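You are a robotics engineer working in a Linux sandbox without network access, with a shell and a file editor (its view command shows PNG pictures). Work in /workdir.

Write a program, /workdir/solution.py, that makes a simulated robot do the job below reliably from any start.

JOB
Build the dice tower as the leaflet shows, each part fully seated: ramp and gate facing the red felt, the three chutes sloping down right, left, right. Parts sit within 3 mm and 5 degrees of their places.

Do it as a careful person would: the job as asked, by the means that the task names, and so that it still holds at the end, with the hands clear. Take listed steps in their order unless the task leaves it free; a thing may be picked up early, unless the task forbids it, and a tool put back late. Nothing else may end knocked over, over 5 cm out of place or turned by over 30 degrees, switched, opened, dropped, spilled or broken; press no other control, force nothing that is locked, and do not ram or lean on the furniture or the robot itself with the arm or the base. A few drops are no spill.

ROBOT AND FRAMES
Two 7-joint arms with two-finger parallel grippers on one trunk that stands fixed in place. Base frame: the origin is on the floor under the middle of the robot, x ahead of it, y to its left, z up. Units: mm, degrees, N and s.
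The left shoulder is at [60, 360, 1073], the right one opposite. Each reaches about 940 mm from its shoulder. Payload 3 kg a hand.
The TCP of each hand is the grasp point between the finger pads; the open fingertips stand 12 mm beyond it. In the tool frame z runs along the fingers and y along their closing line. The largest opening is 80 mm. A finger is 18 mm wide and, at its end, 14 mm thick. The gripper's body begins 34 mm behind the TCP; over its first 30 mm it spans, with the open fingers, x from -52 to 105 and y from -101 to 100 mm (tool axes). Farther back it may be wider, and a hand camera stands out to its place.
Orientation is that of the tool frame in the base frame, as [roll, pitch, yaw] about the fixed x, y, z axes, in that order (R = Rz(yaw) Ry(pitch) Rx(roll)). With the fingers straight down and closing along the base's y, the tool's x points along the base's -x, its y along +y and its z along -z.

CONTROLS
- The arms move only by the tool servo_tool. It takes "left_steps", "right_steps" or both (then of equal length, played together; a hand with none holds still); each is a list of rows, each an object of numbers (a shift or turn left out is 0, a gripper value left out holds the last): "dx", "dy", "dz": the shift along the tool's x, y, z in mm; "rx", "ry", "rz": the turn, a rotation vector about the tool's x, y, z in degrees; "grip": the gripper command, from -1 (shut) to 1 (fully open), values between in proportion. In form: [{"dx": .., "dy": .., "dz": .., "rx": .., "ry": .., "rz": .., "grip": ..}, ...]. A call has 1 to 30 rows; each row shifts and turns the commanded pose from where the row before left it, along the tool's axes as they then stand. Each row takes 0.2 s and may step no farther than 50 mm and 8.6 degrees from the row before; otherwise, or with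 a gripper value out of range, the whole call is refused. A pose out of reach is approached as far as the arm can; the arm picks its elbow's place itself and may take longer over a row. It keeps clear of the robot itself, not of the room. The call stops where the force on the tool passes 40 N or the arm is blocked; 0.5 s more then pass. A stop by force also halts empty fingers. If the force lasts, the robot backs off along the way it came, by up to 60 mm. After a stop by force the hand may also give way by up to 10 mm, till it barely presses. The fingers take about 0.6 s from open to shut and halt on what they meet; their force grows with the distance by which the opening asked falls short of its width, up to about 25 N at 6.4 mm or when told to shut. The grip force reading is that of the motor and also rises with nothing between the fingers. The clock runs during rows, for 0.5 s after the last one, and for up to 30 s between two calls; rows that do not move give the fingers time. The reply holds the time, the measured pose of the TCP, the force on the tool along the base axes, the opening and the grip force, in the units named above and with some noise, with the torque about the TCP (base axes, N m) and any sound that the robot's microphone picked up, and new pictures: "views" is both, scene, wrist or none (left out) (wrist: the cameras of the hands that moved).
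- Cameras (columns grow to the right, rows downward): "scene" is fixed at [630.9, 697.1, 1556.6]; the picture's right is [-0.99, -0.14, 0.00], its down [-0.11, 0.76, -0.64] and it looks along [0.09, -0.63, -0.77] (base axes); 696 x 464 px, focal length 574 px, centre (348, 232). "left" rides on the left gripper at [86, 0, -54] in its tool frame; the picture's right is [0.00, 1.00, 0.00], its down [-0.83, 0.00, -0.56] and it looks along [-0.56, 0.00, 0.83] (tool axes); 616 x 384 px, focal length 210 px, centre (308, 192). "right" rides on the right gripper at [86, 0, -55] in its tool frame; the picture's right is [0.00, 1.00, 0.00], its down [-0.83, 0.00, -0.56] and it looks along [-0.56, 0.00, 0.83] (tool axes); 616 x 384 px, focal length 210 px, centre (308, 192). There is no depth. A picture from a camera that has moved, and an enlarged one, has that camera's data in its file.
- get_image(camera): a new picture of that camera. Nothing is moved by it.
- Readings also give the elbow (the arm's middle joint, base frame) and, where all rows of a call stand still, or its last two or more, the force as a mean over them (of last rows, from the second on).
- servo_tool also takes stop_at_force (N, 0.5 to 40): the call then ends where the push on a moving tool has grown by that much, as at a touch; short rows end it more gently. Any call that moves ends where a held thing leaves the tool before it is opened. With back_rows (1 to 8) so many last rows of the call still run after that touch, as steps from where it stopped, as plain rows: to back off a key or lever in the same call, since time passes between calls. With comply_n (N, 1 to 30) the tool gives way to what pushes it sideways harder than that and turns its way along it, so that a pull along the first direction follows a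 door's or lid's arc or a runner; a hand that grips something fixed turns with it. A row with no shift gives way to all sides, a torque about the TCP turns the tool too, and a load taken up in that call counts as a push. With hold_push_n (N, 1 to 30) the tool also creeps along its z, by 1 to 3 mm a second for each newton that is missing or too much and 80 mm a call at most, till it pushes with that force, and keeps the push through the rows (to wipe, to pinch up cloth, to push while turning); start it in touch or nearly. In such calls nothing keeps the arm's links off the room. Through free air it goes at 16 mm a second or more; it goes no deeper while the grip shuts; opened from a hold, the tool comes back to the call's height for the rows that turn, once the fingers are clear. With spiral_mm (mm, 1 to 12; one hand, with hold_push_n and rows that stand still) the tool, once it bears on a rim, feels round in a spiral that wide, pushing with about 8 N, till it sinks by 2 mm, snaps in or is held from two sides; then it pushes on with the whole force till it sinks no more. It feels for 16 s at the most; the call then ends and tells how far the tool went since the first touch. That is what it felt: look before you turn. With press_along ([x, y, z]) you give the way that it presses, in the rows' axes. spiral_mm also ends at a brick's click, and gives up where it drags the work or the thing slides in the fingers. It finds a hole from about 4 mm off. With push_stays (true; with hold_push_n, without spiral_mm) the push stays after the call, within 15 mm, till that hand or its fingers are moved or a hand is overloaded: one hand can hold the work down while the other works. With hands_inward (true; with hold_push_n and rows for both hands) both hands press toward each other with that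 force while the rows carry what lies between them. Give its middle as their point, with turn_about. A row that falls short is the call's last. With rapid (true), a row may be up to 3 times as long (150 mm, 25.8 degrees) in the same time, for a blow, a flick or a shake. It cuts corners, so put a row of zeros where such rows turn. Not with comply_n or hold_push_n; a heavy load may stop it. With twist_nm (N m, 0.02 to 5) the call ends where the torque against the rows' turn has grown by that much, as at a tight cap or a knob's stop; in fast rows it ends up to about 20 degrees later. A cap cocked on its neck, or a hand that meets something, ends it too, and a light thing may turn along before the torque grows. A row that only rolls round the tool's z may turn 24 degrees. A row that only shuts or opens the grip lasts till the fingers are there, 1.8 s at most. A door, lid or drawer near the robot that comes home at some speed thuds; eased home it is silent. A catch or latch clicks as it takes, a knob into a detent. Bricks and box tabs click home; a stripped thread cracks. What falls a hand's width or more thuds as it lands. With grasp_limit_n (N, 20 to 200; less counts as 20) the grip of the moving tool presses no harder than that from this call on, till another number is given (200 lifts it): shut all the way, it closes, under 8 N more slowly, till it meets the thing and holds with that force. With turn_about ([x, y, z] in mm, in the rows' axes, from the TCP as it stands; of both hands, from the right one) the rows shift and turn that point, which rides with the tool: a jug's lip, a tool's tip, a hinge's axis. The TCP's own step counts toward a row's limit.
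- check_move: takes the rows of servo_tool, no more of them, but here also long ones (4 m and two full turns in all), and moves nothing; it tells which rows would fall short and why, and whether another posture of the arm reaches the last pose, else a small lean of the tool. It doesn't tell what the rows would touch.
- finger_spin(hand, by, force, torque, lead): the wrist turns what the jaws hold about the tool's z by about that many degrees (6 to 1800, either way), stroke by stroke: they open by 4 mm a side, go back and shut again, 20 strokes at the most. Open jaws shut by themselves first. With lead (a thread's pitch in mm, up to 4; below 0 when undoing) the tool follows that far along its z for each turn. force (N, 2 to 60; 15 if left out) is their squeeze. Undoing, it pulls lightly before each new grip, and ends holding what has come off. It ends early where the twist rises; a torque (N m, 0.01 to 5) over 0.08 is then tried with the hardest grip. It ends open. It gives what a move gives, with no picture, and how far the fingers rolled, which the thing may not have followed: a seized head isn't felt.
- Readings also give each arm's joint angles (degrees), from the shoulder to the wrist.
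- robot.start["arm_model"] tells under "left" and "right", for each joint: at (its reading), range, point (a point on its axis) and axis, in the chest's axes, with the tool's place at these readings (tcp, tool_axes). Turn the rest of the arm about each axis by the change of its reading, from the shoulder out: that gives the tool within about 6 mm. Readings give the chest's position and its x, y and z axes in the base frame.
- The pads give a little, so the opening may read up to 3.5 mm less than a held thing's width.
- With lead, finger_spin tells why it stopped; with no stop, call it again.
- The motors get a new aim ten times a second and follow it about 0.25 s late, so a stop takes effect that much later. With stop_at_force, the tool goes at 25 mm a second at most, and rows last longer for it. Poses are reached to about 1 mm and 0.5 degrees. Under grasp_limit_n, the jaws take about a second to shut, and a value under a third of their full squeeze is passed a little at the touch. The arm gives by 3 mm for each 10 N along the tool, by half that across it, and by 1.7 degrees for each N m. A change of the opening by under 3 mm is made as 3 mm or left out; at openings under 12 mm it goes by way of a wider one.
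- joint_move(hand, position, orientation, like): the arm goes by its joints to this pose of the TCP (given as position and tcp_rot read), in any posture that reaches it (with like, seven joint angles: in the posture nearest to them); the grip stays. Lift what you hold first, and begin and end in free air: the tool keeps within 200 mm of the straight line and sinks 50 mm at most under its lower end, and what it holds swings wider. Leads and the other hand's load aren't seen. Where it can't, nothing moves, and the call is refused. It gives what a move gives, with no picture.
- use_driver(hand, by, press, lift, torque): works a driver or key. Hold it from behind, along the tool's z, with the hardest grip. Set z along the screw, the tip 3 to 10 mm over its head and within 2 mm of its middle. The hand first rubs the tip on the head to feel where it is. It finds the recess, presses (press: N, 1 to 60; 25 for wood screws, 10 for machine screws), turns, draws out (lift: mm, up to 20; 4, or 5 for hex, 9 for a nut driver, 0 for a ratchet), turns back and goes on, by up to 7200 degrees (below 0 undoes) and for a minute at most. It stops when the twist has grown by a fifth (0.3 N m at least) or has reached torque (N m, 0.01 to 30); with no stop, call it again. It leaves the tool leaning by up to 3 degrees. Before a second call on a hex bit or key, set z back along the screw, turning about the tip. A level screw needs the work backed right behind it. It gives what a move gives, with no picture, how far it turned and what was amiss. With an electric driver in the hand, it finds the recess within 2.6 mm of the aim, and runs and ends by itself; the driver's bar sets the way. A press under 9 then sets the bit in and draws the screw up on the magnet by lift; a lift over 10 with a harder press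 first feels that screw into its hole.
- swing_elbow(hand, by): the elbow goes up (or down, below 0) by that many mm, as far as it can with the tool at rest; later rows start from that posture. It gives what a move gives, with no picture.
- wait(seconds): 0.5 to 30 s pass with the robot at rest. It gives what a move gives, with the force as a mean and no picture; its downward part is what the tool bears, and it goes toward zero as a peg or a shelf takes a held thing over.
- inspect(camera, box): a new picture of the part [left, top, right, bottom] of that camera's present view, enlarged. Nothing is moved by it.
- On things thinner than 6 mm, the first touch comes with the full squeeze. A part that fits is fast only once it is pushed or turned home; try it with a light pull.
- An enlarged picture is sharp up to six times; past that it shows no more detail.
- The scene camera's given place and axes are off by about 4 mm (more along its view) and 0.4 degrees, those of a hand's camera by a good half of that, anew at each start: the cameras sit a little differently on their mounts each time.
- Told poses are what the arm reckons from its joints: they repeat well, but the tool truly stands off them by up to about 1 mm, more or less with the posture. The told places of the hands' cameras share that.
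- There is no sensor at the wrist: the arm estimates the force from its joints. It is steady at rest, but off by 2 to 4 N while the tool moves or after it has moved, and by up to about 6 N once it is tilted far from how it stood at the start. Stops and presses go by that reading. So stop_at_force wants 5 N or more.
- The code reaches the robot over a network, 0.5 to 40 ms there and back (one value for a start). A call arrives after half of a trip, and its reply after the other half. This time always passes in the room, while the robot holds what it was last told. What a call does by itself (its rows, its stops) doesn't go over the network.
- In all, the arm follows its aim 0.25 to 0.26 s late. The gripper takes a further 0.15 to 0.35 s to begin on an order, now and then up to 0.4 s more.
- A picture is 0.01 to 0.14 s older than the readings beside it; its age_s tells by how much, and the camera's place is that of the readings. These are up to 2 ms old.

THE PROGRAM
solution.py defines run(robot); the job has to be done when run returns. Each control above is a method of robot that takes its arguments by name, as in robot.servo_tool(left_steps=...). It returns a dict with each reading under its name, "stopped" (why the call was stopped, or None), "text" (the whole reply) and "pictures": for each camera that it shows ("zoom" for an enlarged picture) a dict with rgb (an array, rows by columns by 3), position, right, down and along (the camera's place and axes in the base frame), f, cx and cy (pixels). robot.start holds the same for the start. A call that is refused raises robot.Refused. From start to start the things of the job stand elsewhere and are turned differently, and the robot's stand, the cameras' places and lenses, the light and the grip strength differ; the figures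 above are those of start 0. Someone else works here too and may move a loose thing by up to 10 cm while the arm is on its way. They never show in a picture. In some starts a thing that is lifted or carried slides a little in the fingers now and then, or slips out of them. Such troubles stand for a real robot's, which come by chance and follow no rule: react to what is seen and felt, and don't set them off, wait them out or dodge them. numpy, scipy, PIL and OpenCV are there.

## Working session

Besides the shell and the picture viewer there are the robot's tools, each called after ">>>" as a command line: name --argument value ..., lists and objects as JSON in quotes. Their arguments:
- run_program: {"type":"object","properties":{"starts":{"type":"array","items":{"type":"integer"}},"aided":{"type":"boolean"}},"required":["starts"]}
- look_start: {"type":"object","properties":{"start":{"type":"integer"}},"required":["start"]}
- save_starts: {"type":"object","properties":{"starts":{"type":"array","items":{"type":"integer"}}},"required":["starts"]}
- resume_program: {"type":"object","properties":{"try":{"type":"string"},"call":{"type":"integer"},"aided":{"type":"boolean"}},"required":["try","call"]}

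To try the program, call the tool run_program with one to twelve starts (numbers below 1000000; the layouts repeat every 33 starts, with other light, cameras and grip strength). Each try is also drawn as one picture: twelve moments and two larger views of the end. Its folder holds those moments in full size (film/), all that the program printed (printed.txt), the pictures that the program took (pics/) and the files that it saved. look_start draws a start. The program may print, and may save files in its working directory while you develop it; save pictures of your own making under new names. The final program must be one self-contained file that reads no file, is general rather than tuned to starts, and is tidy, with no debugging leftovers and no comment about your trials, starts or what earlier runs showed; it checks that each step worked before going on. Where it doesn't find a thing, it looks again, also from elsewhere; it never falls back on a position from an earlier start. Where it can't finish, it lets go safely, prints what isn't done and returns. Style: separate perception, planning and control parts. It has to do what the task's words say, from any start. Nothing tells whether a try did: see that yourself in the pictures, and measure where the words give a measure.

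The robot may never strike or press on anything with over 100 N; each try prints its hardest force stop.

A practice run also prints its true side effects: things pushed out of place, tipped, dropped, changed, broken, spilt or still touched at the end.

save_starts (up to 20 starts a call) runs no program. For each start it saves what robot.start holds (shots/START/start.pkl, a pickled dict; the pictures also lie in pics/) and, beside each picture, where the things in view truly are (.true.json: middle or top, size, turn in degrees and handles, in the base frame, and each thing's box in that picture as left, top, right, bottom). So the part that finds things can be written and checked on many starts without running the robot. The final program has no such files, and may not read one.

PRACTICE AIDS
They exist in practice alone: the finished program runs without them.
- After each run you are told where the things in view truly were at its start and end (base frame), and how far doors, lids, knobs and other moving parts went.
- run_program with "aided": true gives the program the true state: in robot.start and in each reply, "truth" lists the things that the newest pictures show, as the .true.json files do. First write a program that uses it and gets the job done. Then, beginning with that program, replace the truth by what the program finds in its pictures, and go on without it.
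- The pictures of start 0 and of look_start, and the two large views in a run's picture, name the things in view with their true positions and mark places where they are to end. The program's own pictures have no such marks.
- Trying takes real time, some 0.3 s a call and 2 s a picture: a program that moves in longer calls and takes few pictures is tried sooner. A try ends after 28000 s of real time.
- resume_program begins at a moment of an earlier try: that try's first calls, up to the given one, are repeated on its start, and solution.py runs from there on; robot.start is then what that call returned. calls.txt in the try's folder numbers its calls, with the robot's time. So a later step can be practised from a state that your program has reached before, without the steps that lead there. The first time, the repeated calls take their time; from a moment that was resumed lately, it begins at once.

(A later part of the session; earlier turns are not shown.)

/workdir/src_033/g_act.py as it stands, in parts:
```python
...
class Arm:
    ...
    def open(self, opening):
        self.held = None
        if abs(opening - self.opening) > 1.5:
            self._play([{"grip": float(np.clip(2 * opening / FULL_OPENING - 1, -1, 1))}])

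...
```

```bash
cd /workdir; cat src/h_job.py; cat src/z_dev.py
```

```text
from g_act import *
#--


# ======================================================================================
# Control: the job
# ======================================================================================

# Where each camera looks from: its place relative to the board's middle, the hand's yaw and pitch.
STATIONS = {"left": [((-170, 190, 280), 0, 8), ((-10, 300, 270), -90, 15),
                     ((110, 130, 290), -170, 25), ((-170, 0, 210), 0, -15)],
            "right": [((-170, -170, 280), 0, 8), ((-40, -290, 270), 90, 15), ((60, -150, 290), 175, 25)]}
# Where else it looks from when something hasn't been found.
SEARCH_STATIONS = {"left": [((-260, 330, 260), -30, 8), ((60, 340, 260), -140, 20), ((-130, 110, 270), -120, 20)],
                   "right": [((-130, -60, 270), 130, 20), ((20, -340, 260), 130, 20), ((-260, -310, 260), 30, 8)]}
HOVER = SAG + 14
# Where a part is aimed, relative to its place, at each attempt to seat it.
ATTEMPTS = [(0, 0), (0, 0), (0, 0.6), (0, -0.6), (0.6, 0), (-0.6, 0),
            (0.6, 0.6), (-0.6, -0.6), (-0.6, 0.6), (0.6, -0.6)]
MOST_SURVEYS, MOST_MISSES, MOST_PLANS = 25, 5, 90


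class Job:
    def __init__(self, robot):
        self.robot = robot
        self.arms = {hand: Arm(robot, hand) for hand in HANDS}
        self.world = World(None)
        self.planner = Planner(robot.start, self.world)
        self.busy, self.misses, self.plans = None, 0, 0
        self.doubted = []  # where things have seemed to be missing since the last transfer

    # ---- the whole job -----------------------------------------------------------------

    def build(self):
        """Builds the tower; returns whether a last look round has found it complete."""
        for _ in range(MOST_SURVEYS):
            try:
                self.survey()
                if len(self.world.built) == len(LEAFLET_STEPS):
                    return True
                while len(self.world.built) < len(LEAFLET_STEPS) and self.plans < MOST_PLANS:
                    self.next_move()
            except (Trouble, self.robot.Refused) as trouble:
                print("Looking again:", trouble)
                log("TROUBLE", trouble)
                self.let_go()
            if self.misses >= MOST_MISSES or self.plans >= MOST_PLANS:
                break
        return False

    def next_move(self):
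        self.plans += 1
        choice = self.planner.next_transfer()
        if choice is None:
            self.misses += 1
            self.planner.barred.clear()
            raise Trouble("no " + LEAFLET_STEPS[len(self.world.built)].label + " in sight and in reach")
        body, transfer = choice
        arm = self.use(transfer.hand)
        arm.raise_elbow()
        log(LEAFLET_STEPS[len(self.world.built)].label.upper(), body.shape.name, body, transfer.hand, "final" if transfer.final else "aside", transfer.grasp[:3, 3], "lean", round(lean_of(transfer.source @ transfer.grasp @ FINGERS_DOWN)), round(lean_of(transfer.target @ transfer.grasp @ FINGERS_DOWN)), "yaw", round(swing_and_spin(transfer.source @ transfer.grasp)[1]), round(swing_and_spin(transfer.target @ transfer.grasp)[1]))
        if self.in_reach(arm, body, transfer) and self.pick(arm, body, transfer):
            if transfer.final:
                self.seat(arm, LEAFLET_STEPS[len(self.world.built)], transfer.target)
            else:
                self.set_down(arm, transfer.target)
            self.world.adopt_seated()
            self.misses, self.doubted = 0, []

    def in_reach(self, arm, body, transfer):
        """Asks the arm whether it can make the transfer; if not, the planner is told which end fails."""
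        relief, way, here = travel_relief(self.world, body), [], arm.tool
        load = apply(inverse(transfer.grasp), body.shape.feet)
        for where, carrying in ((transfer.source, load[:0]), (transfer.target, load)):
            tool = where @ transfer.grasp
            above = shift(z=HOVER + 15) @ tool
            ways = [way + [joined(legs), tool]
                    for legs in ways_over(relief, arm.reach, here, above, transfer.width, carrying)]
            way, here = next(filter(arm.can_follow, ways), None), tool
            if way is None:
                self.planner.barred.append((arm.hand, tool))
                return False
        return True

    # ---- getting about -----------------------------------------------------------------

    def try_travel(self, arm, goal, relief=None):
        """Moves the hand over everything to the goal. Returns whether the arm got there."""
        relief = relief or travel_relief(self.world, arm.held)
        for _ in range(3):
            ways = ways_over(relief, arm.reach, arm.tool, goal, arm.opening, arm.load)
            way = next((legs for legs in ways if arm.can_follow([joined(legs)])), None)
            if way is None:
                arm.raise_elbow()
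            elif not arm.follow(way, 25 if arm.held else 35):
                raise Trouble("the arm was stopped on its way")
            if np.all(np.less(gap(arm.tool, goal), (4, 3))):
                return True
        return False

    def travel(self, arm, goal):
        if not self.try_travel(arm, goal):
            self.planner.barred.append((arm.hand, goal))
            raise Trouble("the arm can't get there")

    def park(self, arm):
        """Brings the hand back beside the trunk, with the arm in an easy posture."""
        rest = tool_pose(arm.reach.shoulder + [370, 80 * arm.reach.side, 10])
        if gap(arm.tool, rest)[0] < 20:
            return
        arm.raise_elbow()
        if not self.try_travel(arm, rest):
            arm.follow([shift(z=max(rest[2, 3] + 40 - arm.tool[2, 3], 0)) @ arm.tool], 20)
        if np.abs(arm.joints[[0, 2]]).max() > 30 or gap(arm.tool, rest)[0] > 20:
            arm.unwind(rest)

    def use(self, hand):
        """Gets the other arm out of this one's way."""
        if self.busy != hand:
            self.park(self.arms[HANDS[1 - HANDS.index(hand)]])
            self.busy = hand
        return self.arms[hand]

    def let_go(self):
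        """Sets down what a hand still holds: at a free spot if it can get to one, else where it is."""
        arm = self.arms.get(self.busy)
        for tries_left in (3, 2, 1, 0):
            try:
                if arm and arm.held and tries_left:
                    arm.follow([shift(z=25) @ arm.tool], 5)
                    self.set_down(arm, self.planner.resting_place(arm.held, arm.hand, arm.grasp, arm.width))
                elif arm and arm.held:
                    height = arm.held.bottom - self.world.board.top
                    arm.follow([shift(z=-height) @ arm.tool], 4, stop_at_force=7)
                    self.release(arm)
            except (Trouble, self.robot.Refused) as trouble:
                print("While setting down:", trouble)
                log("TROUBLE2", trouble)

    def stand_clear(self):
        for arm in self.arms.values():
            try:
                self.park(arm)
            except (Trouble, self.robot.Refused) as trouble:
                print("The %s arm is not parked: %s" % (arm.hand, trouble))

    # ---- looking -----------------------------------------------------------------------

    def survey(self):
        """Looks from all round and finds the board, the base, what is built and the loose parts."""
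        world = self.world
        if world.board is None:
            self.find_the_board()
        pictures, details = self.go_round()
        balance_on_board(pictures, world)
        if not (find_base_again(pictures, world) if world.base else self.calibrate(pictures, details)):
            self.misses += 1
            raise Trouble("the base is not in sight")
        details.clear()
        self.take_stock(pictures)

    def calibrate(self, pictures, details):
        """Finds the base, and with it how the hands' cameras sit; then the leaflet. Returns whether the base shows."""
        world, cameras = self.world, [arm.camera for arm in self.arms.values()]
        find_board(pictures, world)
        balance_on_board(pictures, world)
        where = find_base(pictures, world)[1]
        if where is None:
            return False
        base = Body(BASE, where)
        score = fit([base], pictures + details, (), doubt(8, (0.3, 0.3, 8)), (5, 3, 1.5, 0.6, 0.6), cameras)
        log("calibration score", score)
        if score < 0.42:
            for camera in cameras:
                camera.mount = np.eye(4)
            return False
        world.base = base
        find_board(pictures, world)
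        world.board.pose[2, 3] = base.pose[2, 3] - 0.5
        world.leaflet = find_leaflet(pictures, world.board)
        log("calibrated", base, world.board, world.leaflet, *[arm.camera.mount[:3, 3] for arm in self.arms.values()])
        return True

    def find_the_board(self):
        """Looks for the board from where the hands are; after a miss, from higher up and farther ahead."""
        if self.misses:
            for arm in self.arms.values():
                arm.follow([tool_pose(arm.tool[:3, 3] + [15, 0, 30], pitch=-8 * self.misses)], 20)
        pictures = [arm.look() for arm in self.arms.values()]
        pictures.append(Picture(self.robot.get_image(camera="scene")["pictures"]["scene"], Camera()))
        for picture in pictures:
            balance_on_room(picture)
        self.world.board = find_board_roughly(pictures)
        if self.world.board is None:
            self.misses += 1
            raise Trouble("the work board is not in sight")

    def go_round(self):
        """Pictures from all stations and, till the cameras are calibrated, enlarged ones of the base."""
        world, pictures, details = self.world, [], []
        relief = survey_relief(world)
        aside = 25 * min(self.misses, 2) * turn("z", 130 * self.misses)[:3, 0] + 10 * min(self.misses, 3) * UP
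        for hand in sorted(HANDS, key=lambda hand: hand != self.busy):
            arm = self.use(hand)
            self.try_travel(arm, clear_of(relief, arm.reach, arm.tool, arm.opening), relief)
            arm.open(FULL_OPENING)
            for lens, yaw, pitch in STATIONS[hand] + SEARCH_STATIONS[hand] * (self.misses > 0):
                tool = arm.reach.viewpoint(world.board.middle + lens + aside, yaw, pitch)
                tool = clear_of(relief, arm.reach, tool, arm.opening)
                if not self.try_travel(arm, tool, relief):
                    self.park(arm)
                    self.try_travel(arm, tool, relief)
                pictures.append(arm.look())
                felt = None if world.base else find_felt(pictures, world.board)
                if felt is not None:
                    details.append(arm.look(felt[:3, 3], 90))
        return pictures, details

    def take_stock(self, pictures):
        world = self.world
        del world.built[count_standing(world, pictures):]
        steps = LEAFLET_STEPS[len(world.built):]
        hints = [Body(step.shape, shift(z=rise) @ world.place(step))
                 for step in steps[:1] + steps[-1:] for rise in (0, step.entry / 2, step.entry)]
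        hints += [Body(body.shape, body.pose) for body in world.loose]
        wanted = [step.shape for step in steps]
        world.loose = find_loose_parts(wanted, pictures, world, self.misses, hints) if wanted else []
        world.adopt_seated()
        log("stock", len(world.built), len(world.loose), world.base)

    def look_at_part(self, arm, body, picture=None):
        """Corrects a part's pose from close by. Returns whether it lies the way round that was believed."""
        picture, believed = picture or arm.look(body.middle, body.shape.radius + 6), body.pose
        score = fit([body], [picture], self.world.kit, doubt(2.2, 2.7), (3.5, 1.2, 0.45))
        log("  part", score, twist_between(believed, body.pose) * [1, 1, 1, 57.3, 57.3, 57.3])
        if score < 0.44:
            body.pose = believed
            self.planner.barred.append((arm.hand, arm.tool))
            raise Trouble("the %s is not where it should be" % body.shape.name)
        take_likeliest(body, [picture], self.world.kit)
        return gap(believed, body.pose)[1] < 45

    def look_at_seated(self, arm, body):
        """Measures a part just let go of; where it isn't plain which way it faces, from other sides too."""
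        picture = arm.look(body.middle, 55)
        find_tower_again(self.world, picture)
        self.look_at_part(arm, body, picture)
        for yaw in yaw_of(self.world.base.pose) + np.array([90, -90, 0, 180]):
            if not is_plain(body):
                tool = arm.reach.viewpoint(body.middle + apply(turn("z", yaw), (-100, 0, 150)), yaw, 0)
                if self.try_travel(arm, clear_of(travel_relief(self.world), arm.reach, tool, arm.opening)):
                    self.look_at_part(arm, body)

    def check_surroundings(self, arm):
        """Looks whether things still stand where they did; one that a survey has since borne out is trusted."""
        picture = arm.look()
        for body in besides(self.world.kit, arm.held):
            trusted = any(np.linalg.norm(body.middle - middle) < 4 for middle in self.doubted)
            if not trusted and is_missing(body, [picture], self.world.kit):
                self.doubted.append(body.middle)
                raise Trouble("the %s has been moved" % body.shape.name)

    def look_at_hand(self, arm, picture=None):
        """Measures how the held part sits in the fingers. Returns whether it could be made out."""
        picture = picture or arm.look(arm.held.middle - SAG / 2 * UP, arm.held.shape.radius + 12)
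        seen = find_in_hand(arm.held, picture, self.world.tower)
        arm.grasp = inverse(arm.held.pose) @ arm.tool
        return seen

    def look_at_joint(self, arm, step, radius):
        """Measures the held part and the place for it in one picture."""
        picture = arm.look((arm.held.middle + self.world.place(step)[:3, 3]) / 2, radius)
        if not (self.look_at_hand(arm, picture) and find_tower_again(self.world, picture)):
            self.planner.barred.append((arm.hand, arm.tool))
            raise Trouble("the %s or the place for it doesn't show as expected" % step.label)

    # ---- handling ----------------------------------------------------------------------

    def pick(self, arm, body, transfer):
        """Takes the part and lifts it a little. Returns False if a close look calls for another plan."""
        world = self.world
        body.pose = transfer.source
        relief = Relief(world.board, world.things(body), body)
        tool = body.pose @ transfer.grasp
        above = body.top - tool[2, 3] + 34
        opening = roomy_opening(relief, tool, transfer.width)
        self.travel(arm, drawn_out(tool, above))
        arm.open(opening)
        self.check_surroundings(arm)
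        if not self.look_at_part(arm, body):
            return False
        tool = body.pose @ transfer.grasp
        room = grip_room(relief, tool[None], np.array([transfer.width]), FINGER_SLACK)[0]
        tool = shift(z=np.clip(-room, 0, 5)) @ tool
        arm.follow([drawn_out(tool, above - 8), tool], 5, stop_at_force=9)
        if gap(arm.tool, tool)[0] < 5.5 and arm.close_on(body, transfer.width):
            arm.follow([shift(z=HOVER) @ arm.tool], 6)
            if not self.look_at_hand(arm):
                raise Trouble("the held %s can't be made out" % body.shape.name)
            return True
        arm.open(opening)
        arm.follow([drawn_out(arm.tool, above)], 6)
        self.planner.barred.append((arm.hand, tool))
        raise Trouble("the fingers didn't get hold of the %s" % body.shape.name)

    def seat(self, arm, step, target):
        """Lowers the held part into its place in the tower, and lets go once it is down."""
        world, body = self.world, arm.held
        twin = inverse(world.place(step)) @ target

        def tool_at(height):
            return world.aim(step) @ shift(*aside, height) @ twin @ arm.grasp

        for aside in ATTEMPTS:
            for _ in range(4):
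                self.travel(arm, tool_at(step.entry + HOVER))
                self.look_at_joint(arm, step, 66)
                if not self.has_room(arm, world.aim(step) @ twin):
                    raise Trouble("the %s has shifted too far in the fingers" % body.shape.name)
                if np.all(np.less(gap(arm.tool, tool_at(step.entry + HOVER)), (8, 6))):
                    break
            arm.follow([tool_at(step.entry + 12), tool_at(step.entry + 4)], 4, stop_at_force=9)
            self.look_at_joint(arm, step, 52)
            if np.any(np.greater(gap(arm.tool, tool_at(step.entry + 4)), (3, 3))):
                arm.follow([shift(z=HOVER) @ arm.tool], 5)
                continue
            touched = not arm.follow([tool_at(step.entry + 1.2), tool_at(-0.8)], 1.6, stop_at_force=8)
            if touched and 1.5 <= world.offset(body, step)[2, 3] < step.guided:  # it has entered, but rubs
                log("  rubs", world.offset(body, step)[:3, 3])
                arm.follow([tool_at(-0.8)], 0.8, stop_at_force=16)
            log("  seat", aside, world.offset(body, step)[:3, 3], yaw_of(world.offset(body, step)), lean_of(world.offset(body, step)))
            if world.offset(body, step)[2, 3] < step.guided:  # pulling it out now could lift the tower along
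                self.release(arm)
                self.look_at_seated(arm, body)
                log("  placed", 1.0, world.offset(body, step)[:3, 3], yaw_of(world.offset(body, step)), lean_of(world.offset(body, step)))
                return
            arm.follow([shift(z=step.entry + HOVER - world.offset(body, step)[2, 3]) @ arm.tool], 4)
        raise Trouble("the %s doesn't go in" % step.label)

    def has_room(self, arm, target):
        """Whether the hand has room at the target with the part as it now sits in the fingers."""
        relief = Relief(self.world.board, self.world.things(arm.held), Body(arm.held.shape, target))
        tool = (target @ arm.grasp)[None]
        return grip_room(relief, tool, np.array([arm.width]), 3)[0] > -4 and arm.reach.posture(tool).strain[0] < 1.15

    def set_down(self, arm, target):
        """Sets the held part down on the board and lets go."""
        body = arm.held
        self.travel(arm, shift(z=HOVER) @ target @ arm.grasp)
        self.look_at_hand(arm)
        if not self.has_room(arm, target):
            target = self.planner.resting_place(body, arm.hand, arm.grasp, arm.width)
            self.travel(arm, shift(z=HOVER) @ target @ arm.grasp)
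        if arm.follow([shift(z=12) @ target @ arm.grasp, shift(z=4) @ target @ arm.grasp], 4, stop_at_force=9):
            arm.follow([shift(z=-1.5) @ target @ arm.grasp], 1.6, stop_at_force=7)
        self.release(arm)
        self.look_at_part(arm, body)

    def release(self, arm):
        body, relief = arm.held, Relief(self.world.board, self.world.things(arm.held), arm.held)
        arm.open(roomy_opening(relief, arm.tool, arm.width))
        arm.follow([drawn_out(arm.tool, body.top - arm.tool[2, 3] + 32)], 6)


def run(robot):
    job = Job(robot)
    done = job.build()
    if job.world.board is not None:
        job.stand_clear()
    if not done:
        print("Not done:", ", ".join(step.label for step in LEAFLET_STEPS[len(job.world.built):]) or "the last check")
#--


import pickle, time, traceback
_run, _init = run, Job.__init__
_JOB = []
def _keep(self, robot):
    _JOB[:] = [self]; _init(self, robot)
Job.__init__ = _keep
def _snap():
    j = _JOB[0]; w = j.world
    b = lambda x: None if x is None else (getattr(x.shape, "name", None) or x.shape.blocks, x.pose.copy(), x.support)
    return dict(board=b(w.board), base=b(w.base), leaflet=b(w.leaflet), built=[b(x) for x in w.built], loose=[b(x) for x in w.loose],
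                arms={h: dict(tool=a.tool, opening=a.opening, grasp=a.grasp, width=a.width, held=w.loose.index(a.held) if a.held in w.loose else None,
                              mount=a.camera.mount.copy(), cast=a.camera.cast.copy(), table=a.camera.table.copy()) for h, a in j.arms.items()})
class _Rec:
    def __init__(self, robot):
        self._r, self.start, self.Refused, self.calls, self.snaps = robot, robot.start, robot.Refused, [], {}
    def __getattr__(self, name):
        def call(**k):
            try: r = getattr(self._r, name)(**k)
            except self.Refused as e:
                LOG.append(f"REFUSED {name} {e}"); raise
            if r.get("pictures"): self.snaps[len(self.calls)] = _snap(); LOG.append(f"    #{len(self.calls)} {name}")
            for key in r:
                if "sound" in key or "hear" in key: LOG.append(f"  SOUND {key} {r[key]}")
            self.calls.append((name, k, r))
            return r
        return call
def run(robot):
    rec = _Rec(robot); t0 = time.process_time()
    try: _run(rec)
    except Exception: LOG.append(traceback.format_exc()); print(traceback.format_exc()[-700:])
    LOG.append(f"cpu {time.process_time() - t0:.0f}")
    open("log.txt", "w").write("\n".join(LOG) + "\n")
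    pickle.dump((robot.start, rec.calls, rec.snaps), open("calls.pkl", "wb"))
```

```bash
cd /workdir; cat src/f_plan.py
```

```text
from e_arm import *
#--


# ======================================================================================
# Planning: room for the hand
# ======================================================================================

FINGER_MARGIN, PALM_MARGIN, TRAVEL_MARGIN = (1, 1.0), (7, 3.5), (14, 13.0)  # sideways and upward
FINGER_SLACK = 4.5  # the least gap on each side of a part when the fingers stand open round it
SAG = 20.0  # how far a carried part can slide down and still hang in the fingers


def wireframe(boxes, spacing):
    """Points along the edges of boxes and down the middle of their fronts."""
    points = []
    for xs, ys, zs in boxes:
        x, y, z = (np.linspace(low, high, int((high - low) / spacing) + 2) for low, high in (xs, ys, zs))
        points += [box(x, ys, zs), box(xs, y, zs), box(xs, ys, z), box([np.mean(xs)], y, zs[1:])]
    return np.unique(np.vstack(points), axis=0)


FINGER_POINTS, PALM_POINTS = wireframe(FINGER, 5), wireframe(PALM, 16)


def carried(tools, points):
    """Points of the tool frame, in the base frame for each of the tool's poses."""
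    return points @ np.swapaxes(tools[:, :3, :3], 1, 2) + tools[:, None, :3, 3]


def finger_points(tools, openings):
    sideways = np.asarray(openings, float)[..., None, None] / 2 * tools[:, None, :3, 1]
    return np.concatenate([carried(tools, FINGER_POINTS * [1, side, 1]) + side * sideways for side in (-1, 1)], 1)


def grip_room(relief, tools, widths, slack):
    """The hand's headroom when it comes in with that slack at each side of a part and closes on it."""
    rooms = [relief.headroom(finger_points(tools, widths), FINGER_MARGIN)]
    for poses in (tools, drawn_out(tools, 25)):
        rooms += [relief.headroom(finger_points(poses, widths + 2 * slack), FINGER_MARGIN),
                  relief.headroom(carried(poses, PALM_POINTS), PALM_MARGIN)]
    return np.min(rooms, 0)


def roomy_opening(relief, tool, width):
    """An opening that leaves about as much room inside the fingers as outside."""
    slacks = np.arange(FINGER_SLACK, 20, 1.5)
    room = grip_room(relief, np.array([tool] * len(slacks)), np.full(len(slacks), width), slacks)
    free = slacks[np.cumprod(room >= min(room[0], 0)).sum() - 1]
    return min(width + 2 * np.clip(free / 2 + 1, FINGER_SLACK, min(width, 10)), FULL_OPENING)


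def travel_room(relief, reach, tools, opening, load):
    points = [finger_points(tools, opening), carried(tools, PALM_POINTS), carried(tools, load) - SAG * UP,
              reach.posture(tools).underside()]
    return relief.headroom(np.concatenate(points, 1), TRAVEL_MARGIN)


def ways_over(relief, reach, first, last, opening, load):
    """For each way to spin the tool, the legs of the lowest way between two poses that clears everything."""
    for spin in reach.spins(first, last):
        tools = swept(first, last, spin)
        raises = np.maximum(-travel_room(relief, reach, tools, opening, load), 0)
        corners = [0]
        while corners[-1] < len(tools) - 1:
            ahead = raises[corners[-1] + 1:] - raises[corners[-1]]
            slopes = ahead / np.arange(1, len(ahead) + 1)
            corners.append(corners[-1] + 1 + np.flatnonzero(slopes > slopes.max() - 0.02)[-1])
        tools[:, 2, 3] += np.interp(np.arange(len(tools)), corners, raises[corners])
        legs = [tools[begin + 1:end + 1] for begin, end in zip(corners, corners[1:])]
        yield [tools[0]] * int(raises[0] > 0) + legs + [last] * int(raises[-1] > 0)


def clear_of(relief, reach, tool, opening):
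    """The tool's pose, raised as far as the empty hand needs to travel there."""
    return shift(z=max(-travel_room(relief, reach, tool[None], opening, np.zeros((0, 3)))[0], 0)) @ tool


def slab(middle, half, top):
    return Body(Blocks([box((-half, half), (-half, half), (top - 1, top))]), shift(*middle[:2]))


def travel_relief(world, *without):
    """The relief, with a layer as high as the loose parts all over: one of them may have been moved."""
    tops = [body.top for body in besides(world.loose, *without) if body.top < world.board.top + 90]
    layer = slab(world.board.middle, 450, max(tops + [world.board.top + SLOT_TOP]) - 5)
    return Relief(world.board, world.things(*without) + [layer])


def survey_relief(world):
    """The relief when no part's place is certain."""
    layers = [slab(world.board.middle, 450, world.board.top + 80)]
    layers += [slab(body.middle, 140, body.top + 45) for body in world.built]
    return Relief(world.board, besides([world.leaflet]) + layers)


# ======================================================================================
# Planning: grasps, and routes of one or more transfers
# ======================================================================================

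TRANSFER_COST, AWKWARD = 7.0, 8.0
FIRST_SPOTS, ALL_SPOTS = slice(3), slice(None)
# Ever wider searches for stops on a route: (any way up, which spots, transfers that are bearable without it).
SEARCHES = [(False, FIRST_SPOTS, 2.4), (True, FIRST_SPOTS, 5), (True, ALL_SPOTS, 9)]
NEAR_BARRED = np.c_[np.full((3, 3), 0.13), (16, 16, 90)]  # poses this close to a barred one are barred with it


class Grasps:
    """Every way to hold a shape: the tool's poses in its frame, with their widths and costs."""

    def __init__(self, shape):
        turns = np.array([turn("y", angle) @ shift(z=-PAD_MIDDLE)
                          for angle in np.arange(0, 360, 2.5 if shape is FENCE else 10)])
        found = []
        for axis, point, width, cost in shape.pinches:
            fingers = -np.eye(3)[2 if axis < 2 else 1]
            for closing in (np.eye(3)[axis], -np.eye(3)[axis]):
                for grasp in pose(np.c_[np.cross(closing, fingers), closing, fingers], point) @ turns:
                    if self._fits(shape, grasp, width):
                        found.append((grasp, width, cost))
        self.poses, self.widths, self.costs = (np.array(column) for column in zip(*found))

    @staticmethod
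    def _fits(shape, grasp, width):
        """Whether the part itself leaves room for the palm, and for a finger that goes inside it."""
        if width == WALL and shape.outside(finger_points(grasp[None], width + 2 * FINGER_SLACK)).min() < 1.5:
            return False
        return apply(inverse(grasp), shape.corners)[:, 2].min() > PALM[0][2][1] + 3


class Transfer:
    """One arm takes a part that lies at `source` with a grasp and sets it down at `target`."""

    def __init__(self, hand, grasp, width, source, target):
        self.hand, self.grasp, self.width, self.source, self.target = hand, grasp, width, source, target
        self.final = False  # whether the target is the part's place in the tower


class Planner:
    """Chooses which part to move next, with which arm and grasp, and where to."""

    def __init__(self, start, world):
        self.world = world
        self.reaches = {hand: Reach(start, hand) for hand in HANDS}
        self.grasps = {shape: Grasps(shape) for shape in {step.shape for step in LEAFLET_STEPS}}
        self.barred = []  # (hand, tool pose) that turned out to be out of reach, blocked or blind

    def next_transfer(self):
        """A body and its next transfer: to its place or nearer to that, or out of the way. None if there is none."""
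        world = self.world
        step, *later = LEAFLET_STEPS[len(world.built):]
        added = Body(step.shape, world.place(step))
        finished = [added] + [Body(other.shape, world.place(other)) for other in later if other.shape is not FENCE]
        choices = [body for body in world.loose if body.shape is step.shape]
        routes = {body: self.route(body, added.pose, world.things(body)) for body in choices}
        for body in world.loose:
            if Relief(world.board, [body]).headroom(apply(added.pose, step.shape.feet)) < -1:  # it lies in the way
                transfer = body in routes and routes[body][1] or self.route_aside(body, finished)
                return (body, transfer) if transfer else None
        if all(transfer is None for _, transfer in routes.values()):
            return self._unblocking(choices, added.pose, finished)
        chosen = min(choices, key=lambda body: routes[body][0] - min(self.pick_cost(body, finished), 2 * AWKWARD))
        for body in world.loose:
            if body is not chosen and self.pick_cost(body, [added], chosen) > AWKWARD + 1:
                transfer = self.pick_cost(body, [], chosen) < AWKWARD + 1 and self.route_aside(body, finished)
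                if transfer:
                    return body, transfer
        return chosen, routes[chosen][1]

    def _unblocking(self, choices, goal, finished):
        """A neighbour to move aside so that one of the choices gets a route."""
        for body, other in itertools.product(choices, self.world.loose):
            near = min(np.linalg.norm(other.middle[:2] - point[:2]) for point in (body.middle, goal[:3, 3])) < 130
            if other is not body and near and self.route(body, goal, self.world.things(body, other))[1]:
                transfer = self.route_aside(other, finished)
                if transfer:
                    return other, transfer
        return None

    def hold_costs(self, relief, tools, widths):
        """For each hand and tool pose, how awkward it is to close or open the fingers there."""
        costs = np.full((len(HANDS), len(tools)), np.inf)
        lean = np.degrees(np.arccos(np.clip(-tools[:, 2, 2], -1, 1)))
        index = np.flatnonzero((lean < 67) & (np.abs(tools[:, 2, 1]) < 0.55))
        index = index[relief.headroom(carried(tools[index], PALM_POINTS[::5]), PALM_MARGIN) > 0]
        for row, hand in enumerate(HANDS):
            posture = self.reaches[hand].posture(tools[index])
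            fine = (posture.strain < 1) & (relief.headroom(posture.underside(), TRAVEL_MARGIN) > 0)
            costs[row, index[fine]] = 4 * posture.strain[fine] ** 2
            for barred in (tool for barred_hand, tool in self.barred if barred_hand == hand):
                costs[row, (np.abs(tools - barred)[:, :3] < NEAR_BARRED).all((1, 2))] = np.inf
        index = np.flatnonzero(np.isfinite(costs.min(0)))
        room = grip_room(relief, tools[index], widths[index], FINGER_SLACK)
        cramped = relief.headroom(carried(tools[index], PALM_POINTS), TRAVEL_MARGIN) < 0
        tightness = np.where(room < 0, np.inf, 2 * np.exp(-np.abs(room)))
        costs[:, index] += tightness + 1.5 * cramped + (lean[index] / 22) ** 1.5
        return costs

    def _priced(self, shape, poses, relief, final=False):
        """Each pose with the costs of all grasps there. Only a ring that lies flat and loose is held by one wall."""
        grasps, priced = self.grasps[shape], []
        for where in poses:
            costs = self.hold_costs(relief, where @ grasps.poses, grasps.widths) + grasps.costs / 2
            if final or abs(where[2, 2]) < 0.87:
                costs[:, grasps.widths == WALL] = np.inf
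            priced.append((where, costs))
        return priced

    def pick_cost(self, body, added, *gone):
        """How awkward it would be to take the body once those are added and those are gone."""
        relief = Relief(self.world.board, self.world.things(body, *gone) + added, body)
        return self._priced(body.shape, [body.pose], relief)[0][1].min()

    def free_spots(self, relief, radius):
        """Places on the board, apart from each other; first those with room round them and in easy reach."""
        board = self.world.board
        places = level_grid(board.middle, 280, 8, board.top).reshape(-1, 3)
        room = ndimage.distance_transform_edt(relief.heights < board.top + 1)[relief.cells(places)]
        near, far = np.sort([np.hypot(*(places - reach.shoulder).T[:2]) for reach in self.reaches.values()], 0)
        overhang = (self.world.beyond(places) + radius).clip(0)
        worth = np.minimum(room, 85) - 0.25 * (far - 740).clip(0) - (near - 760).clip(0) - 2 * overhang
        worth[(room < radius + 6) | (overhang > radius / 2)] = -np.inf
        spots = []
        while len(spots) < 9 and np.isfinite(worth.max()):
            spots.append(places[worth.argmax()])
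            worth[np.linalg.norm(places - spots[-1], axis=1) < 70] = -np.inf
        return spots

    def stops(self, shape, relief, any_way_up, spots=FIRST_SPOTS):
        """Poses at which a part can be set down on the board: upright or, if allowed, on a side that is steady."""
        rests = [rest for rest in shape.rests() if rest[2, 2] > 0.9]
        if any_way_up:
            rests += [rest for rest in shape.rests(30 if shape is FENCE else 9.5) if rest[2, 2] <= 0.9]
        return [shift(*spot) @ turn("z", yaw) @ rest for spot in self.free_spots(relief, shape.radius)[spots]
                for rest in rests for yaw in range(0, 360, 30)]

    def route(self, body, goal, others):
        """The cost of the best route that brings the body to the goal, and its first transfer."""
        shape, board = body.shape, self.world.board
        if any(body.bears(other) for other in others if other in self.world.loose):
            return np.inf, None
        sources = self._priced(shape, [body.pose @ twin for twin in shape.twins], Relief(board, others, body))
        at_goal = Relief(board, others, Body(shape, goal))
        goals = self._priced(shape, [goal @ twin for twin in shape.twins], at_goal, final=True)
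        cost, transfer = self._cheapest(shape, sources, [], goals)
        if all(np.isfinite([costs.min() for _, costs in ends]).any() for ends in (sources, goals)):
            relief = Relief(board, others)
            for any_way_up, spots, bearable in SEARCHES:
                if cost > bearable * TRANSFER_COST:
                    stops = self._priced(shape, self.stops(shape, relief, any_way_up, spots), relief)
                    cost, transfer = self._cheapest(shape, sources, stops, goals)
        if transfer:
            transfer.final = any(transfer.target is where for where, _ in goals)
        return cost, transfer

    def route_aside(self, body, finished):
        """A transfer to a spot from which the body can be taken however high the tower has grown."""
        others, board = self.world.things(body), self.world.board
        relief = Relief(board, others + finished + [body])
        sources = self._priced(body.shape, [body.pose], Relief(board, others, body))
        for spots in (FIRST_SPOTS, ALL_SPOTS):
            stops = self._priced(body.shape, self.stops(body.shape, relief, body.pose[2, 2] < 0.8, spots), relief)
            transfer = self._cheapest(body.shape, sources, [], stops)[1]
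            if transfer:
                return transfer
        return None

    def _cheapest(self, shape, sources, stops, goals):
        """Dijkstra's search over poses of a part; two are linked by a grasp that works at both."""
        grasps, nodes = self.grasps[shape], sources + stops + goals
        holds = np.array([costs.ravel() for _, costs in nodes], np.float32)
        spent = np.r_[np.zeros(len(sources)), np.full(len(stops + goals), np.inf)]
        firsts, done = [None] * len(nodes), np.zeros(len(nodes), bool)
        while True:
            here = np.where(done, np.inf, spent).argmin()
            if done[here] or np.isinf(spent[here]):
                return np.inf, None
            if here >= len(sources + stops):
                return spent[here], firsts[here]
            done[here] = True
            links = holds + holds[here]
            for there in np.flatnonzero(spent[here] + TRANSFER_COST + links.min(1) < spent):
                spent[there] = spent[here] + TRANSFER_COST + links[there].min()
                row, grasp = divmod(links[there].argmin(), len(grasps.poses))
                firsts[there] = firsts[here] or Transfer(HANDS[row], grasps.poses[grasp], grasps.widths[grasp],
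                                                         nodes[here][0], nodes[there][0])

    def resting_place(self, body, hand, grasp, width):
        """The easiest pose at which a hand can set down the part that it holds; failing all, as it hangs."""
        relief = Relief(self.world.board, self.world.things(body))
        places = self.free_spots(relief, body.shape.radius)[FIRST_SPOTS] or [body.middle]
        hanging = [shift(*(place - body.middle)) @ body.pose for place in places]
        hanging = [shift(z=-relief.headroom(apply(where, body.shape.feet))) @ where for where in hanging]
        stops = np.array(hanging + self.stops(body.shape, relief, True))
        costs = self.hold_costs(relief, stops @ grasp, np.full(len(stops), width))[HANDS.index(hand)]
        return stops[np.argmin(costs + 3 * (stops[:, 2, 2] < 0.9) + 20 * (np.arange(len(stops)) < len(hanging)))]
```

```bash
cd /workdir; tail -62 runs/033_start157/calls.txt | cut -c1-150 | head -64; ls runs | grep -E "start(25|58|91|124|157)$"; cat tmp/mk.sh tmp/clean.py
```

```text
397 649.9 s get_image
398 649.9 s check_move
399 654.6 s servo_tool
400 654.6 s get_image
401 654.7 s check_move
402 658.6 s servo_tool
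403 658.6 s get_image
404 658.6 s check_move
405 662.1 s servo_tool
406 662.2 s get_image
407 662.2 s check_move
408 665.9 s servo_tool
409 665.9 s get_image
410 683.5 s check_move
411 684.6 s servo_tool
412 684.7 s check_move
413 686.6 s servo_tool
414 686.6 s get_image
415 686.6 s check_move
416 690.2 s servo_tool
417 690.2 s get_image
418 690.2 s check_move
419 694.1 s servo_tool
420 694.1 s get_image
421 694.2 s check_move
422 698.9 s servo_tool
423 698.9 s get_image
424 699.0 s check_move
425 703.3 s servo_tool
426 703.3 s get_image
427 703.3 s check_move
428 707.0 s servo_tool
429 707.0 s get_image
430 707.9 s swing_elbow
431 707.9 s check_move
432 710.6 s servo_tool
433 710.6 s check_move
434 711.8 s servo_tool
435 711.8 s check_move
436 714.3 s servo_tool
437 714.3 s get_image
438 714.3 s check_move
439 717.9 s servo_tool
440 717.9 s get_image
441 717.9 s check_move
442 721.6 s servo_tool
443 721.6 s get_image
444 721.7 s check_move
445 728.2 s servo_tool
446 734.5 s servo_tool
447 734.5 s get_image
448 734.6 s check_move
449 737.5 s servo_tool
450 737.5 s get_image
451 737.5 s check_move
452 741.5 s servo_tool
453 741.5 s get_image
454 741.5 s check_move
455 745.6 s servo_tool
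456 745.6 s get_image
457 763.4 s check_move
458 767.7 s servo_tool
009_start25
013_start25
014_start25
019_start91
025_start124
030_start124
033_start157
cd /workdir/src; python3 ../tmp/build.py a_geom.py b_kit.py c_see.py d_find.py e_arm.py f_plan.py g_act.py h_job.py z_dev.py; cd ..; python3 -c "import solution" && wc -l solution.py
import re
out=''
for f in 'a_geom b_kit c_see d_find e_arm f_plan g_act h_job'.split():
    s=open(f'/workdir/src/{f}.py').read()
    out+=s.split('#--\n',1)[1] if '#--\n' in s else s
lines=[l for l in out.split('\n') if not l.endswith('# DEV') and not re.match(r'\s*log\(',l)]
out=re.sub(r'\n{4,}','\n\n\n','\n'.join(lines))
open('/workdir/solution.py','w').write(open('/workdir/src/head.txt').read()+out)
```

```bash
cd /workdir; bash tmp/mk.sh; grep -n "fence\|FENCE" runs/030_start124/log.txt | head -20; grep -n "fence\|FENCE" runs/025_start124/log.txt | head
```

```text
2090 solution.py
34: found fence [577.3 66.6 748.5 y46.2 l98.8] [0.78 0.65]
222: found fence [577.3 66.6 748.6 y-133.8 l97.0] [0.77 0.66]
288: found fence [575.3 67.0 744.9 y-123.8 l89.6] [0.79 0.65]
323: found fence [575.4 66.8 744.6 y55.7 l89.3] [0.77 0.66]
426:FENCE fence [575.4 66.8 744.6 y55.7 l89.3] right aside [0.0 -12.0 23.15] lean 2 3 yaw -34 150
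431:  ways fence [0.0 -0.4] [0.0 -5.08]
445:  ways fence [0.0 -0.39] [0.0 -8.94]
447:FENCE fence [636.7 -160.6 753.9 y-119.8 l91.0] right final [0.0 -11.67 31.48] lean 26 65 yaw 150 -180
452:  ways fence [0.0 -0.24] [0.0 -11.32]
472:  ways fence [0.0 -0.19] [0.0 -13.18]grep: runs/025_start124/log.txt: No such file or directory
```

>>> run_program --starts '[157]' --aided true

```text
start 157: the program ran to its end; ended at 555 s after 322 calls; force stops 0; side effects: none; picture: runs/034_start157/film.png
truly, at the start (base frame, mm): dice tower base middle [762.0, 80.0, 760.0], turned -90.0 degrees; dice ramp middle [594.0, 262.0, 763.0], turned 75.0 degrees; gatehouse middle [835.0, -182.0, 777.0], turned 70.0 degrees; dice chute middle [752.0, 201.0, 761.0], turned 80.0 degrees; tower storey middle [772.0, 290.0, 767.0], turned 6.0 degrees; dice chute middle [733.0, -120.0, 761.0], turned -177.0 degrees; tower storey middle [887.0, 318.0, 767.0], turned -36.0 degrees; dice chute middle [607.0, -56.0, 761.0], turned -24.0 degrees; tower crown middle [765.0, -35.0, 762.0], turned -85.0 degrees; dice fence middle [577.0, 66.0, 748.0], turned -126.0 degrees; dice tower work board middle [765.0, 80.0, 744.0], turned -90.0 degrees
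truly, at the end (base frame, mm): dice tower base middle [763.0, 80.0, 760.0], turned -90.0 degrees; dice ramp middle [810.0, 80.0, 770.0], turned -90.0 degrees; gatehouse middle [810.0, 80.0, 782.0], turned -90.0 degrees; dice chute middle [810.0, 80.0, 865.0], turned 90.0 degrees; tower storey middle [810.0, 80.0, 841.0], turned -90.0 degrees; dice chute middle [810.0, 81.0, 913.0], turned -90.0 degrees; tower storey middle [810.0, 80.0, 889.0], turned 0.0 degrees; dice chute middle [810.0, 80.0, 817.0], turned -90.0 degrees; tower crown middle [810.0, 81.0, 932.0], turned -90.0 degrees; dice fence middle [690.0, 80.0, 768.0], turned 90.0 degrees
Looking again: a part slipped out of the fingers
```

```bash
cd /workdir; grep -n -i "fence\|TROUBLE\|calib" runs/034_start157/log.txt | head -30; python - <<'E'
import json,glob
print(open('/workdir/runs/033_start157/pics/011_left.json').read())
E
ls runs/033_start157/pics | grep png | tr '\n' ' '; cat src/c_see.py | sed -n 1,140p
```

```text
30:calibration score 0.75
31:calibrated [761.9 80.3 761.7 y-90.2 l0.1] [764.2 80.8 750.2 y89.8 l0.0] [1049.6 134.3 890.6 y-4.5 l30.0] [2.04 2.29 -0.7] [2.89 -0.56 -4.54]
33: found fence [577.1 67.5 749.0 y45.8 l99.2] [0.79 0.66]
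55:TROUBLE a part slipped out of the fingers
79: found fence [577.2 67.6 749.1 y-134.4 l97.9] [0.75 0.65]
291:FENCE fence [577.2 67.6 749.1 y-134.4 l97.9] left aside [0.0 -11.97 15.54] lean 7 7 yaw 144 -60
296:  ways fence [0.0 -0.38] [0.0 -4.78]
310:  ways fence [0.0 -0.38] [0.0 -8.54]
312:FENCE fence [636.3 -102.6 753.9 y-149.6 l90.2] right final [0.0 -11.67 31.48] lean 25 65 yaw 120 180
317:  ways fence [0.0 -0.28] [0.0 -11.33]
337:  ways fence [0.0 -0.21] [0.0 -13.39]
{"position": [598.9, 270.0, 1013.8], "right": [-0.0009, 1.0, -0.0006], "down": [0.8968, 0.0011, 0.4424], "along": [0.4424, -0.0001, -0.8968], "f": 210.0, "cx": 308.0, "cy": 192.0, "age_s": 0.085}
000_left.png 000_right.png 000_scene.png 001_left.png 002_right.png 003_scene.png 011_left.png 012_zoom.png 016_left.png 017_zoom.png 020_left.png 021_zoom.png 025_left.png 026_zoom.png 034_right.png 035_zoom.png 039_right.png 040_zoom.png 043_right.png 044_zoom.png 054_left.png 055_zoom.png 060_zoom.png 065_zoom.png 068_zoom.png 073_zoom.png 082_right.png 083_zoom.png 088_zoom.png 093_zoom.png 099_zoom.png 110_left.png 111_zoom.png 115_zoom.png 119_zoom.png 121_zoom.png 126_zoom.png 131_left.png 132_zoom.png 137_zoom.png 140_zoom.png 143_zoom.png 147_zoom.png 154_left.png 155_zoom.png 159_zoom.png 163_zoom.png 165_zoom.png 169_zoom.png 175_left.png 181_left.png 184_left.png 187_left.png 192_left.png 202_right.png 205_right.png 208_right.png 218_left.png 219_zoom.png 224_zoom.png 227_zoom.png 229_zoom.png 233_zoom.png 239_left.png 240_zoom.png 244_zoom.png 247_zoom.png 249_zoom.png 254_zoom.png 259_left.png 260_zoom.png 264_zoom.png 268_zoom.png 270_zoom.png 274_zoom.png 280_left.png 281_zoom.png 286_zoom.png 289_zoom.png 291_zoom.png 295_zoom.png 303_left.png 306_left.png 309_left.png 315_left.png 318_left.png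 321_left.png 324_left.png 332_right.png 335_right.png 338_right.png 341_right.png 344_right.png 348_right.png 353_right.png 356_right.png 360_right.png 363_right.png 366_right.png 369_right.png 378_left.png 381_left.png 386_left.png 391_left.png 394_left.png 398_left.png 401_left.png 406_left.png 410_left.png 413_left.png 418_left.png 421_left.png 424_left.png 428_left.png 435_right.png 438_right.png 441_right.png 444_right.png 447_right.png 450_right.png 456_right.png 459_right.png 462_right.png 465_right.png 468_right.png 471_right.png 479_left.png 482_left.png 486_left.png 490_left.png 493_left.png 496_left.png 499_left.png from b_kit import *
#--


# ======================================================================================
# Perception: pictures
# ======================================================================================

MAT_CHROMA, ROOM_CHROMA = np.array([-0.38, -0.16]), np.array([0.03, -0.06])  # in neutral light


def soft(value, width):
    """Near 1 where the value is above zero, near 0 below."""
    return 0.5 + 0.5 * np.tanh(value / width)


class Camera:
    """What has been learnt of a camera: the error of its told place and its colour cast."""

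    def __init__(self):
        self.mount = np.eye(4)
        self.cast = np.zeros(2)
        self.table = ROOM_CHROMA


class Picture:
    """A picture, its camera's pose and the robot's hand in it."""

    def __init__(self, data, camera, tool=None, opening=0.0):
        right = unit(np.asarray(data["right"], float))
        along = unit(data["along"] - right * (right @ data["along"]))
        position = data["position"] if tool is None else apply(tool, LENS[:3, 3])
        self.told = pose(np.c_[right, np.cross(along, right), along], position)
        self.camera, self.tool = camera, tool
        self.focal, self.centre = float(data["f"]), np.array([data["cx"], data["cy"]]) - 0.5
        self.rgb = np.asarray(data["rgb"], np.uint8)
        self.size = np.array(self.rgb.shape[1::-1])
        self.tone = cv2.GaussianBlur(np.sqrt(np.float32(self.rgb) + 8) / 6, (0, 0), 0.6)
        self.hand = None
        if tool is not None:
            blocks = hand_boxes(opening)[:2 * len(FINGER) + 1]
            padded = [block + np.sign(block - block.mean(0)) * [1.5, 0.5, 1.5] for block in blocks]
            self.hand = Body(Blocks(padded), tool)
        self._colours = {}

    @property
    def pose(self):
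        return self.told @ self.camera.mount

    @property
    def origin(self):
        return self.pose[:3, 3]

    def project(self, points):
        local = apply(inverse(self.pose), points)
        return local[..., :2] / np.maximum(local[..., 2:], 1e-3) * self.focal + self.centre

    def rays(self, pixels):
        flat = (np.asarray(pixels) - self.centre) / self.focal
        return unit(np.concatenate([flat, np.ones_like(flat[..., :1])], -1)) @ self.pose[:3, :3].T

    def contains(self, pixels):
        return np.all((pixels > 2) & (pixels < self.size - 3), axis=-1)

    def sees(self, points, others):
        """Which points are in the picture, and hidden neither by those bodies nor by the hand."""
        seen = self.contains(self.project(points))
        for other in list(others) + [self.hand] * (self.hand is not None):
            if seen.any():
                seen[seen] = ~other.hides(self.origin, points[seen])
        return seen

    def outline(self, bodies):
        """Mask of the pixels that the bodies cover."""
        mask = np.zeros(self.size[::-1], np.uint8)
        for body in bodies:
            for block in body.shape.blocks:
                pixels = self.project(apply(body.pose, block)).clip(-20000, 20000)
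                cv2.fillConvexPoly(mask, cv2.convexHull(pixels.round().astype(np.int32)), 1)
        return mask > 0

    def chroma(self):
        """log(red / green) and log(blue / green) of each pixel."""
        logs = np.log(cv2.GaussianBlur(np.float32(self.rgb), (0, 0), 0.8) + 12)
        return logs[..., 0] - logs[..., 1], logs[..., 2] - logs[..., 1]

    def colour(self, name):
        """For each pixel, from 0 to 1, how well it suits that colour."""
        key = (*self.camera.cast, *self.camera.table)
        if key not in self._colours:
            red, blue = self.chroma()
            rgb, cast, table = map(np.float32, (self.rgb, self.camera.cast, self.camera.table))
            off_table = np.hypot(red - table[0], blue - table[1])
            red, blue = red - cast[0], blue - cast[1]
            glaring = soft(rgb[..., 0] - 205, 10) * soft(-0.205 - blue, 0.025)
            maps = {"orange": np.maximum(soft(red - 0.2, 0.08) * soft(-0.16 - blue, 0.05), glaring),
                    "purple": soft(blue - 0.13, 0.04) * soft(red + 0.25, 0.05),
                    "red": soft(red - 0.22, 0.06) * soft(0.15 - np.abs(blue), 0.04),
                    "green": soft(-0.23 - red, 0.05) * soft(-0.06 - blue, 0.03),
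                    "grey": soft(0.22 - np.abs(red + 0.01), 0.05) * soft(0.2 - np.abs(blue + 0.06), 0.04),
                    "table": soft(0.035 - off_table, 0.012),
                    "pale": soft(rgb.min(2) - 105, 25) * soft(red + 0.1, 0.05)}
            self._colours = {key: {name: np.uint8(255 * value + 0.5) for name, value in maps.items()}}
        return self._colours[key][name] * np.float32(1 / 255)

    def unblocked(self):
        """1 for the pixels that the robot's own hand leaves free, else 0."""
        return 1 - self.outline([self.hand] if self.hand else []).astype(np.float32)


def sample(image, pixels):
    """The image's values at an array (rows, columns, 2) of pixel positions."""
    return cv2.remap(image, np.ascontiguousarray(pixels, np.float32), None, cv2.INTER_LINEAR,
                     borderMode=cv2.BORDER_REPLICATE)


# ======================================================================================
# Perception: fitting a shape's edges to those in pictures
# ======================================================================================

class EdgeMatch:
    """A body's visible edge points in one picture, each with the picture's edges near it.

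    offsets (mm across the edge) and strengths (0 to 1) hold a few candidates for each point.
    """

    CANDIDATES = 5

    def __init__(self, body, picture, others, reach):
        self.picture = picture
        points, tangents = apply(body.pose, body.shape.edges), body.shape.tangents @ body.pose[:3, :3].T
        seen = picture.sees(points, besides(others, body))
        for other in besides(others, body):
            if other.middle[2] > body.middle[2] and np.linalg.norm(other.middle - body.middle) < 55:
                seen &= other.shape.outside(apply(inverse(other.pose), points + UP)) > 0.8
        self.points = points[:0]
        if seen.any():
            self._keep_visible(body, points[seen], tangents[seen])
        if len(self.points):
            self._find_edges(body.shape, reach)
```

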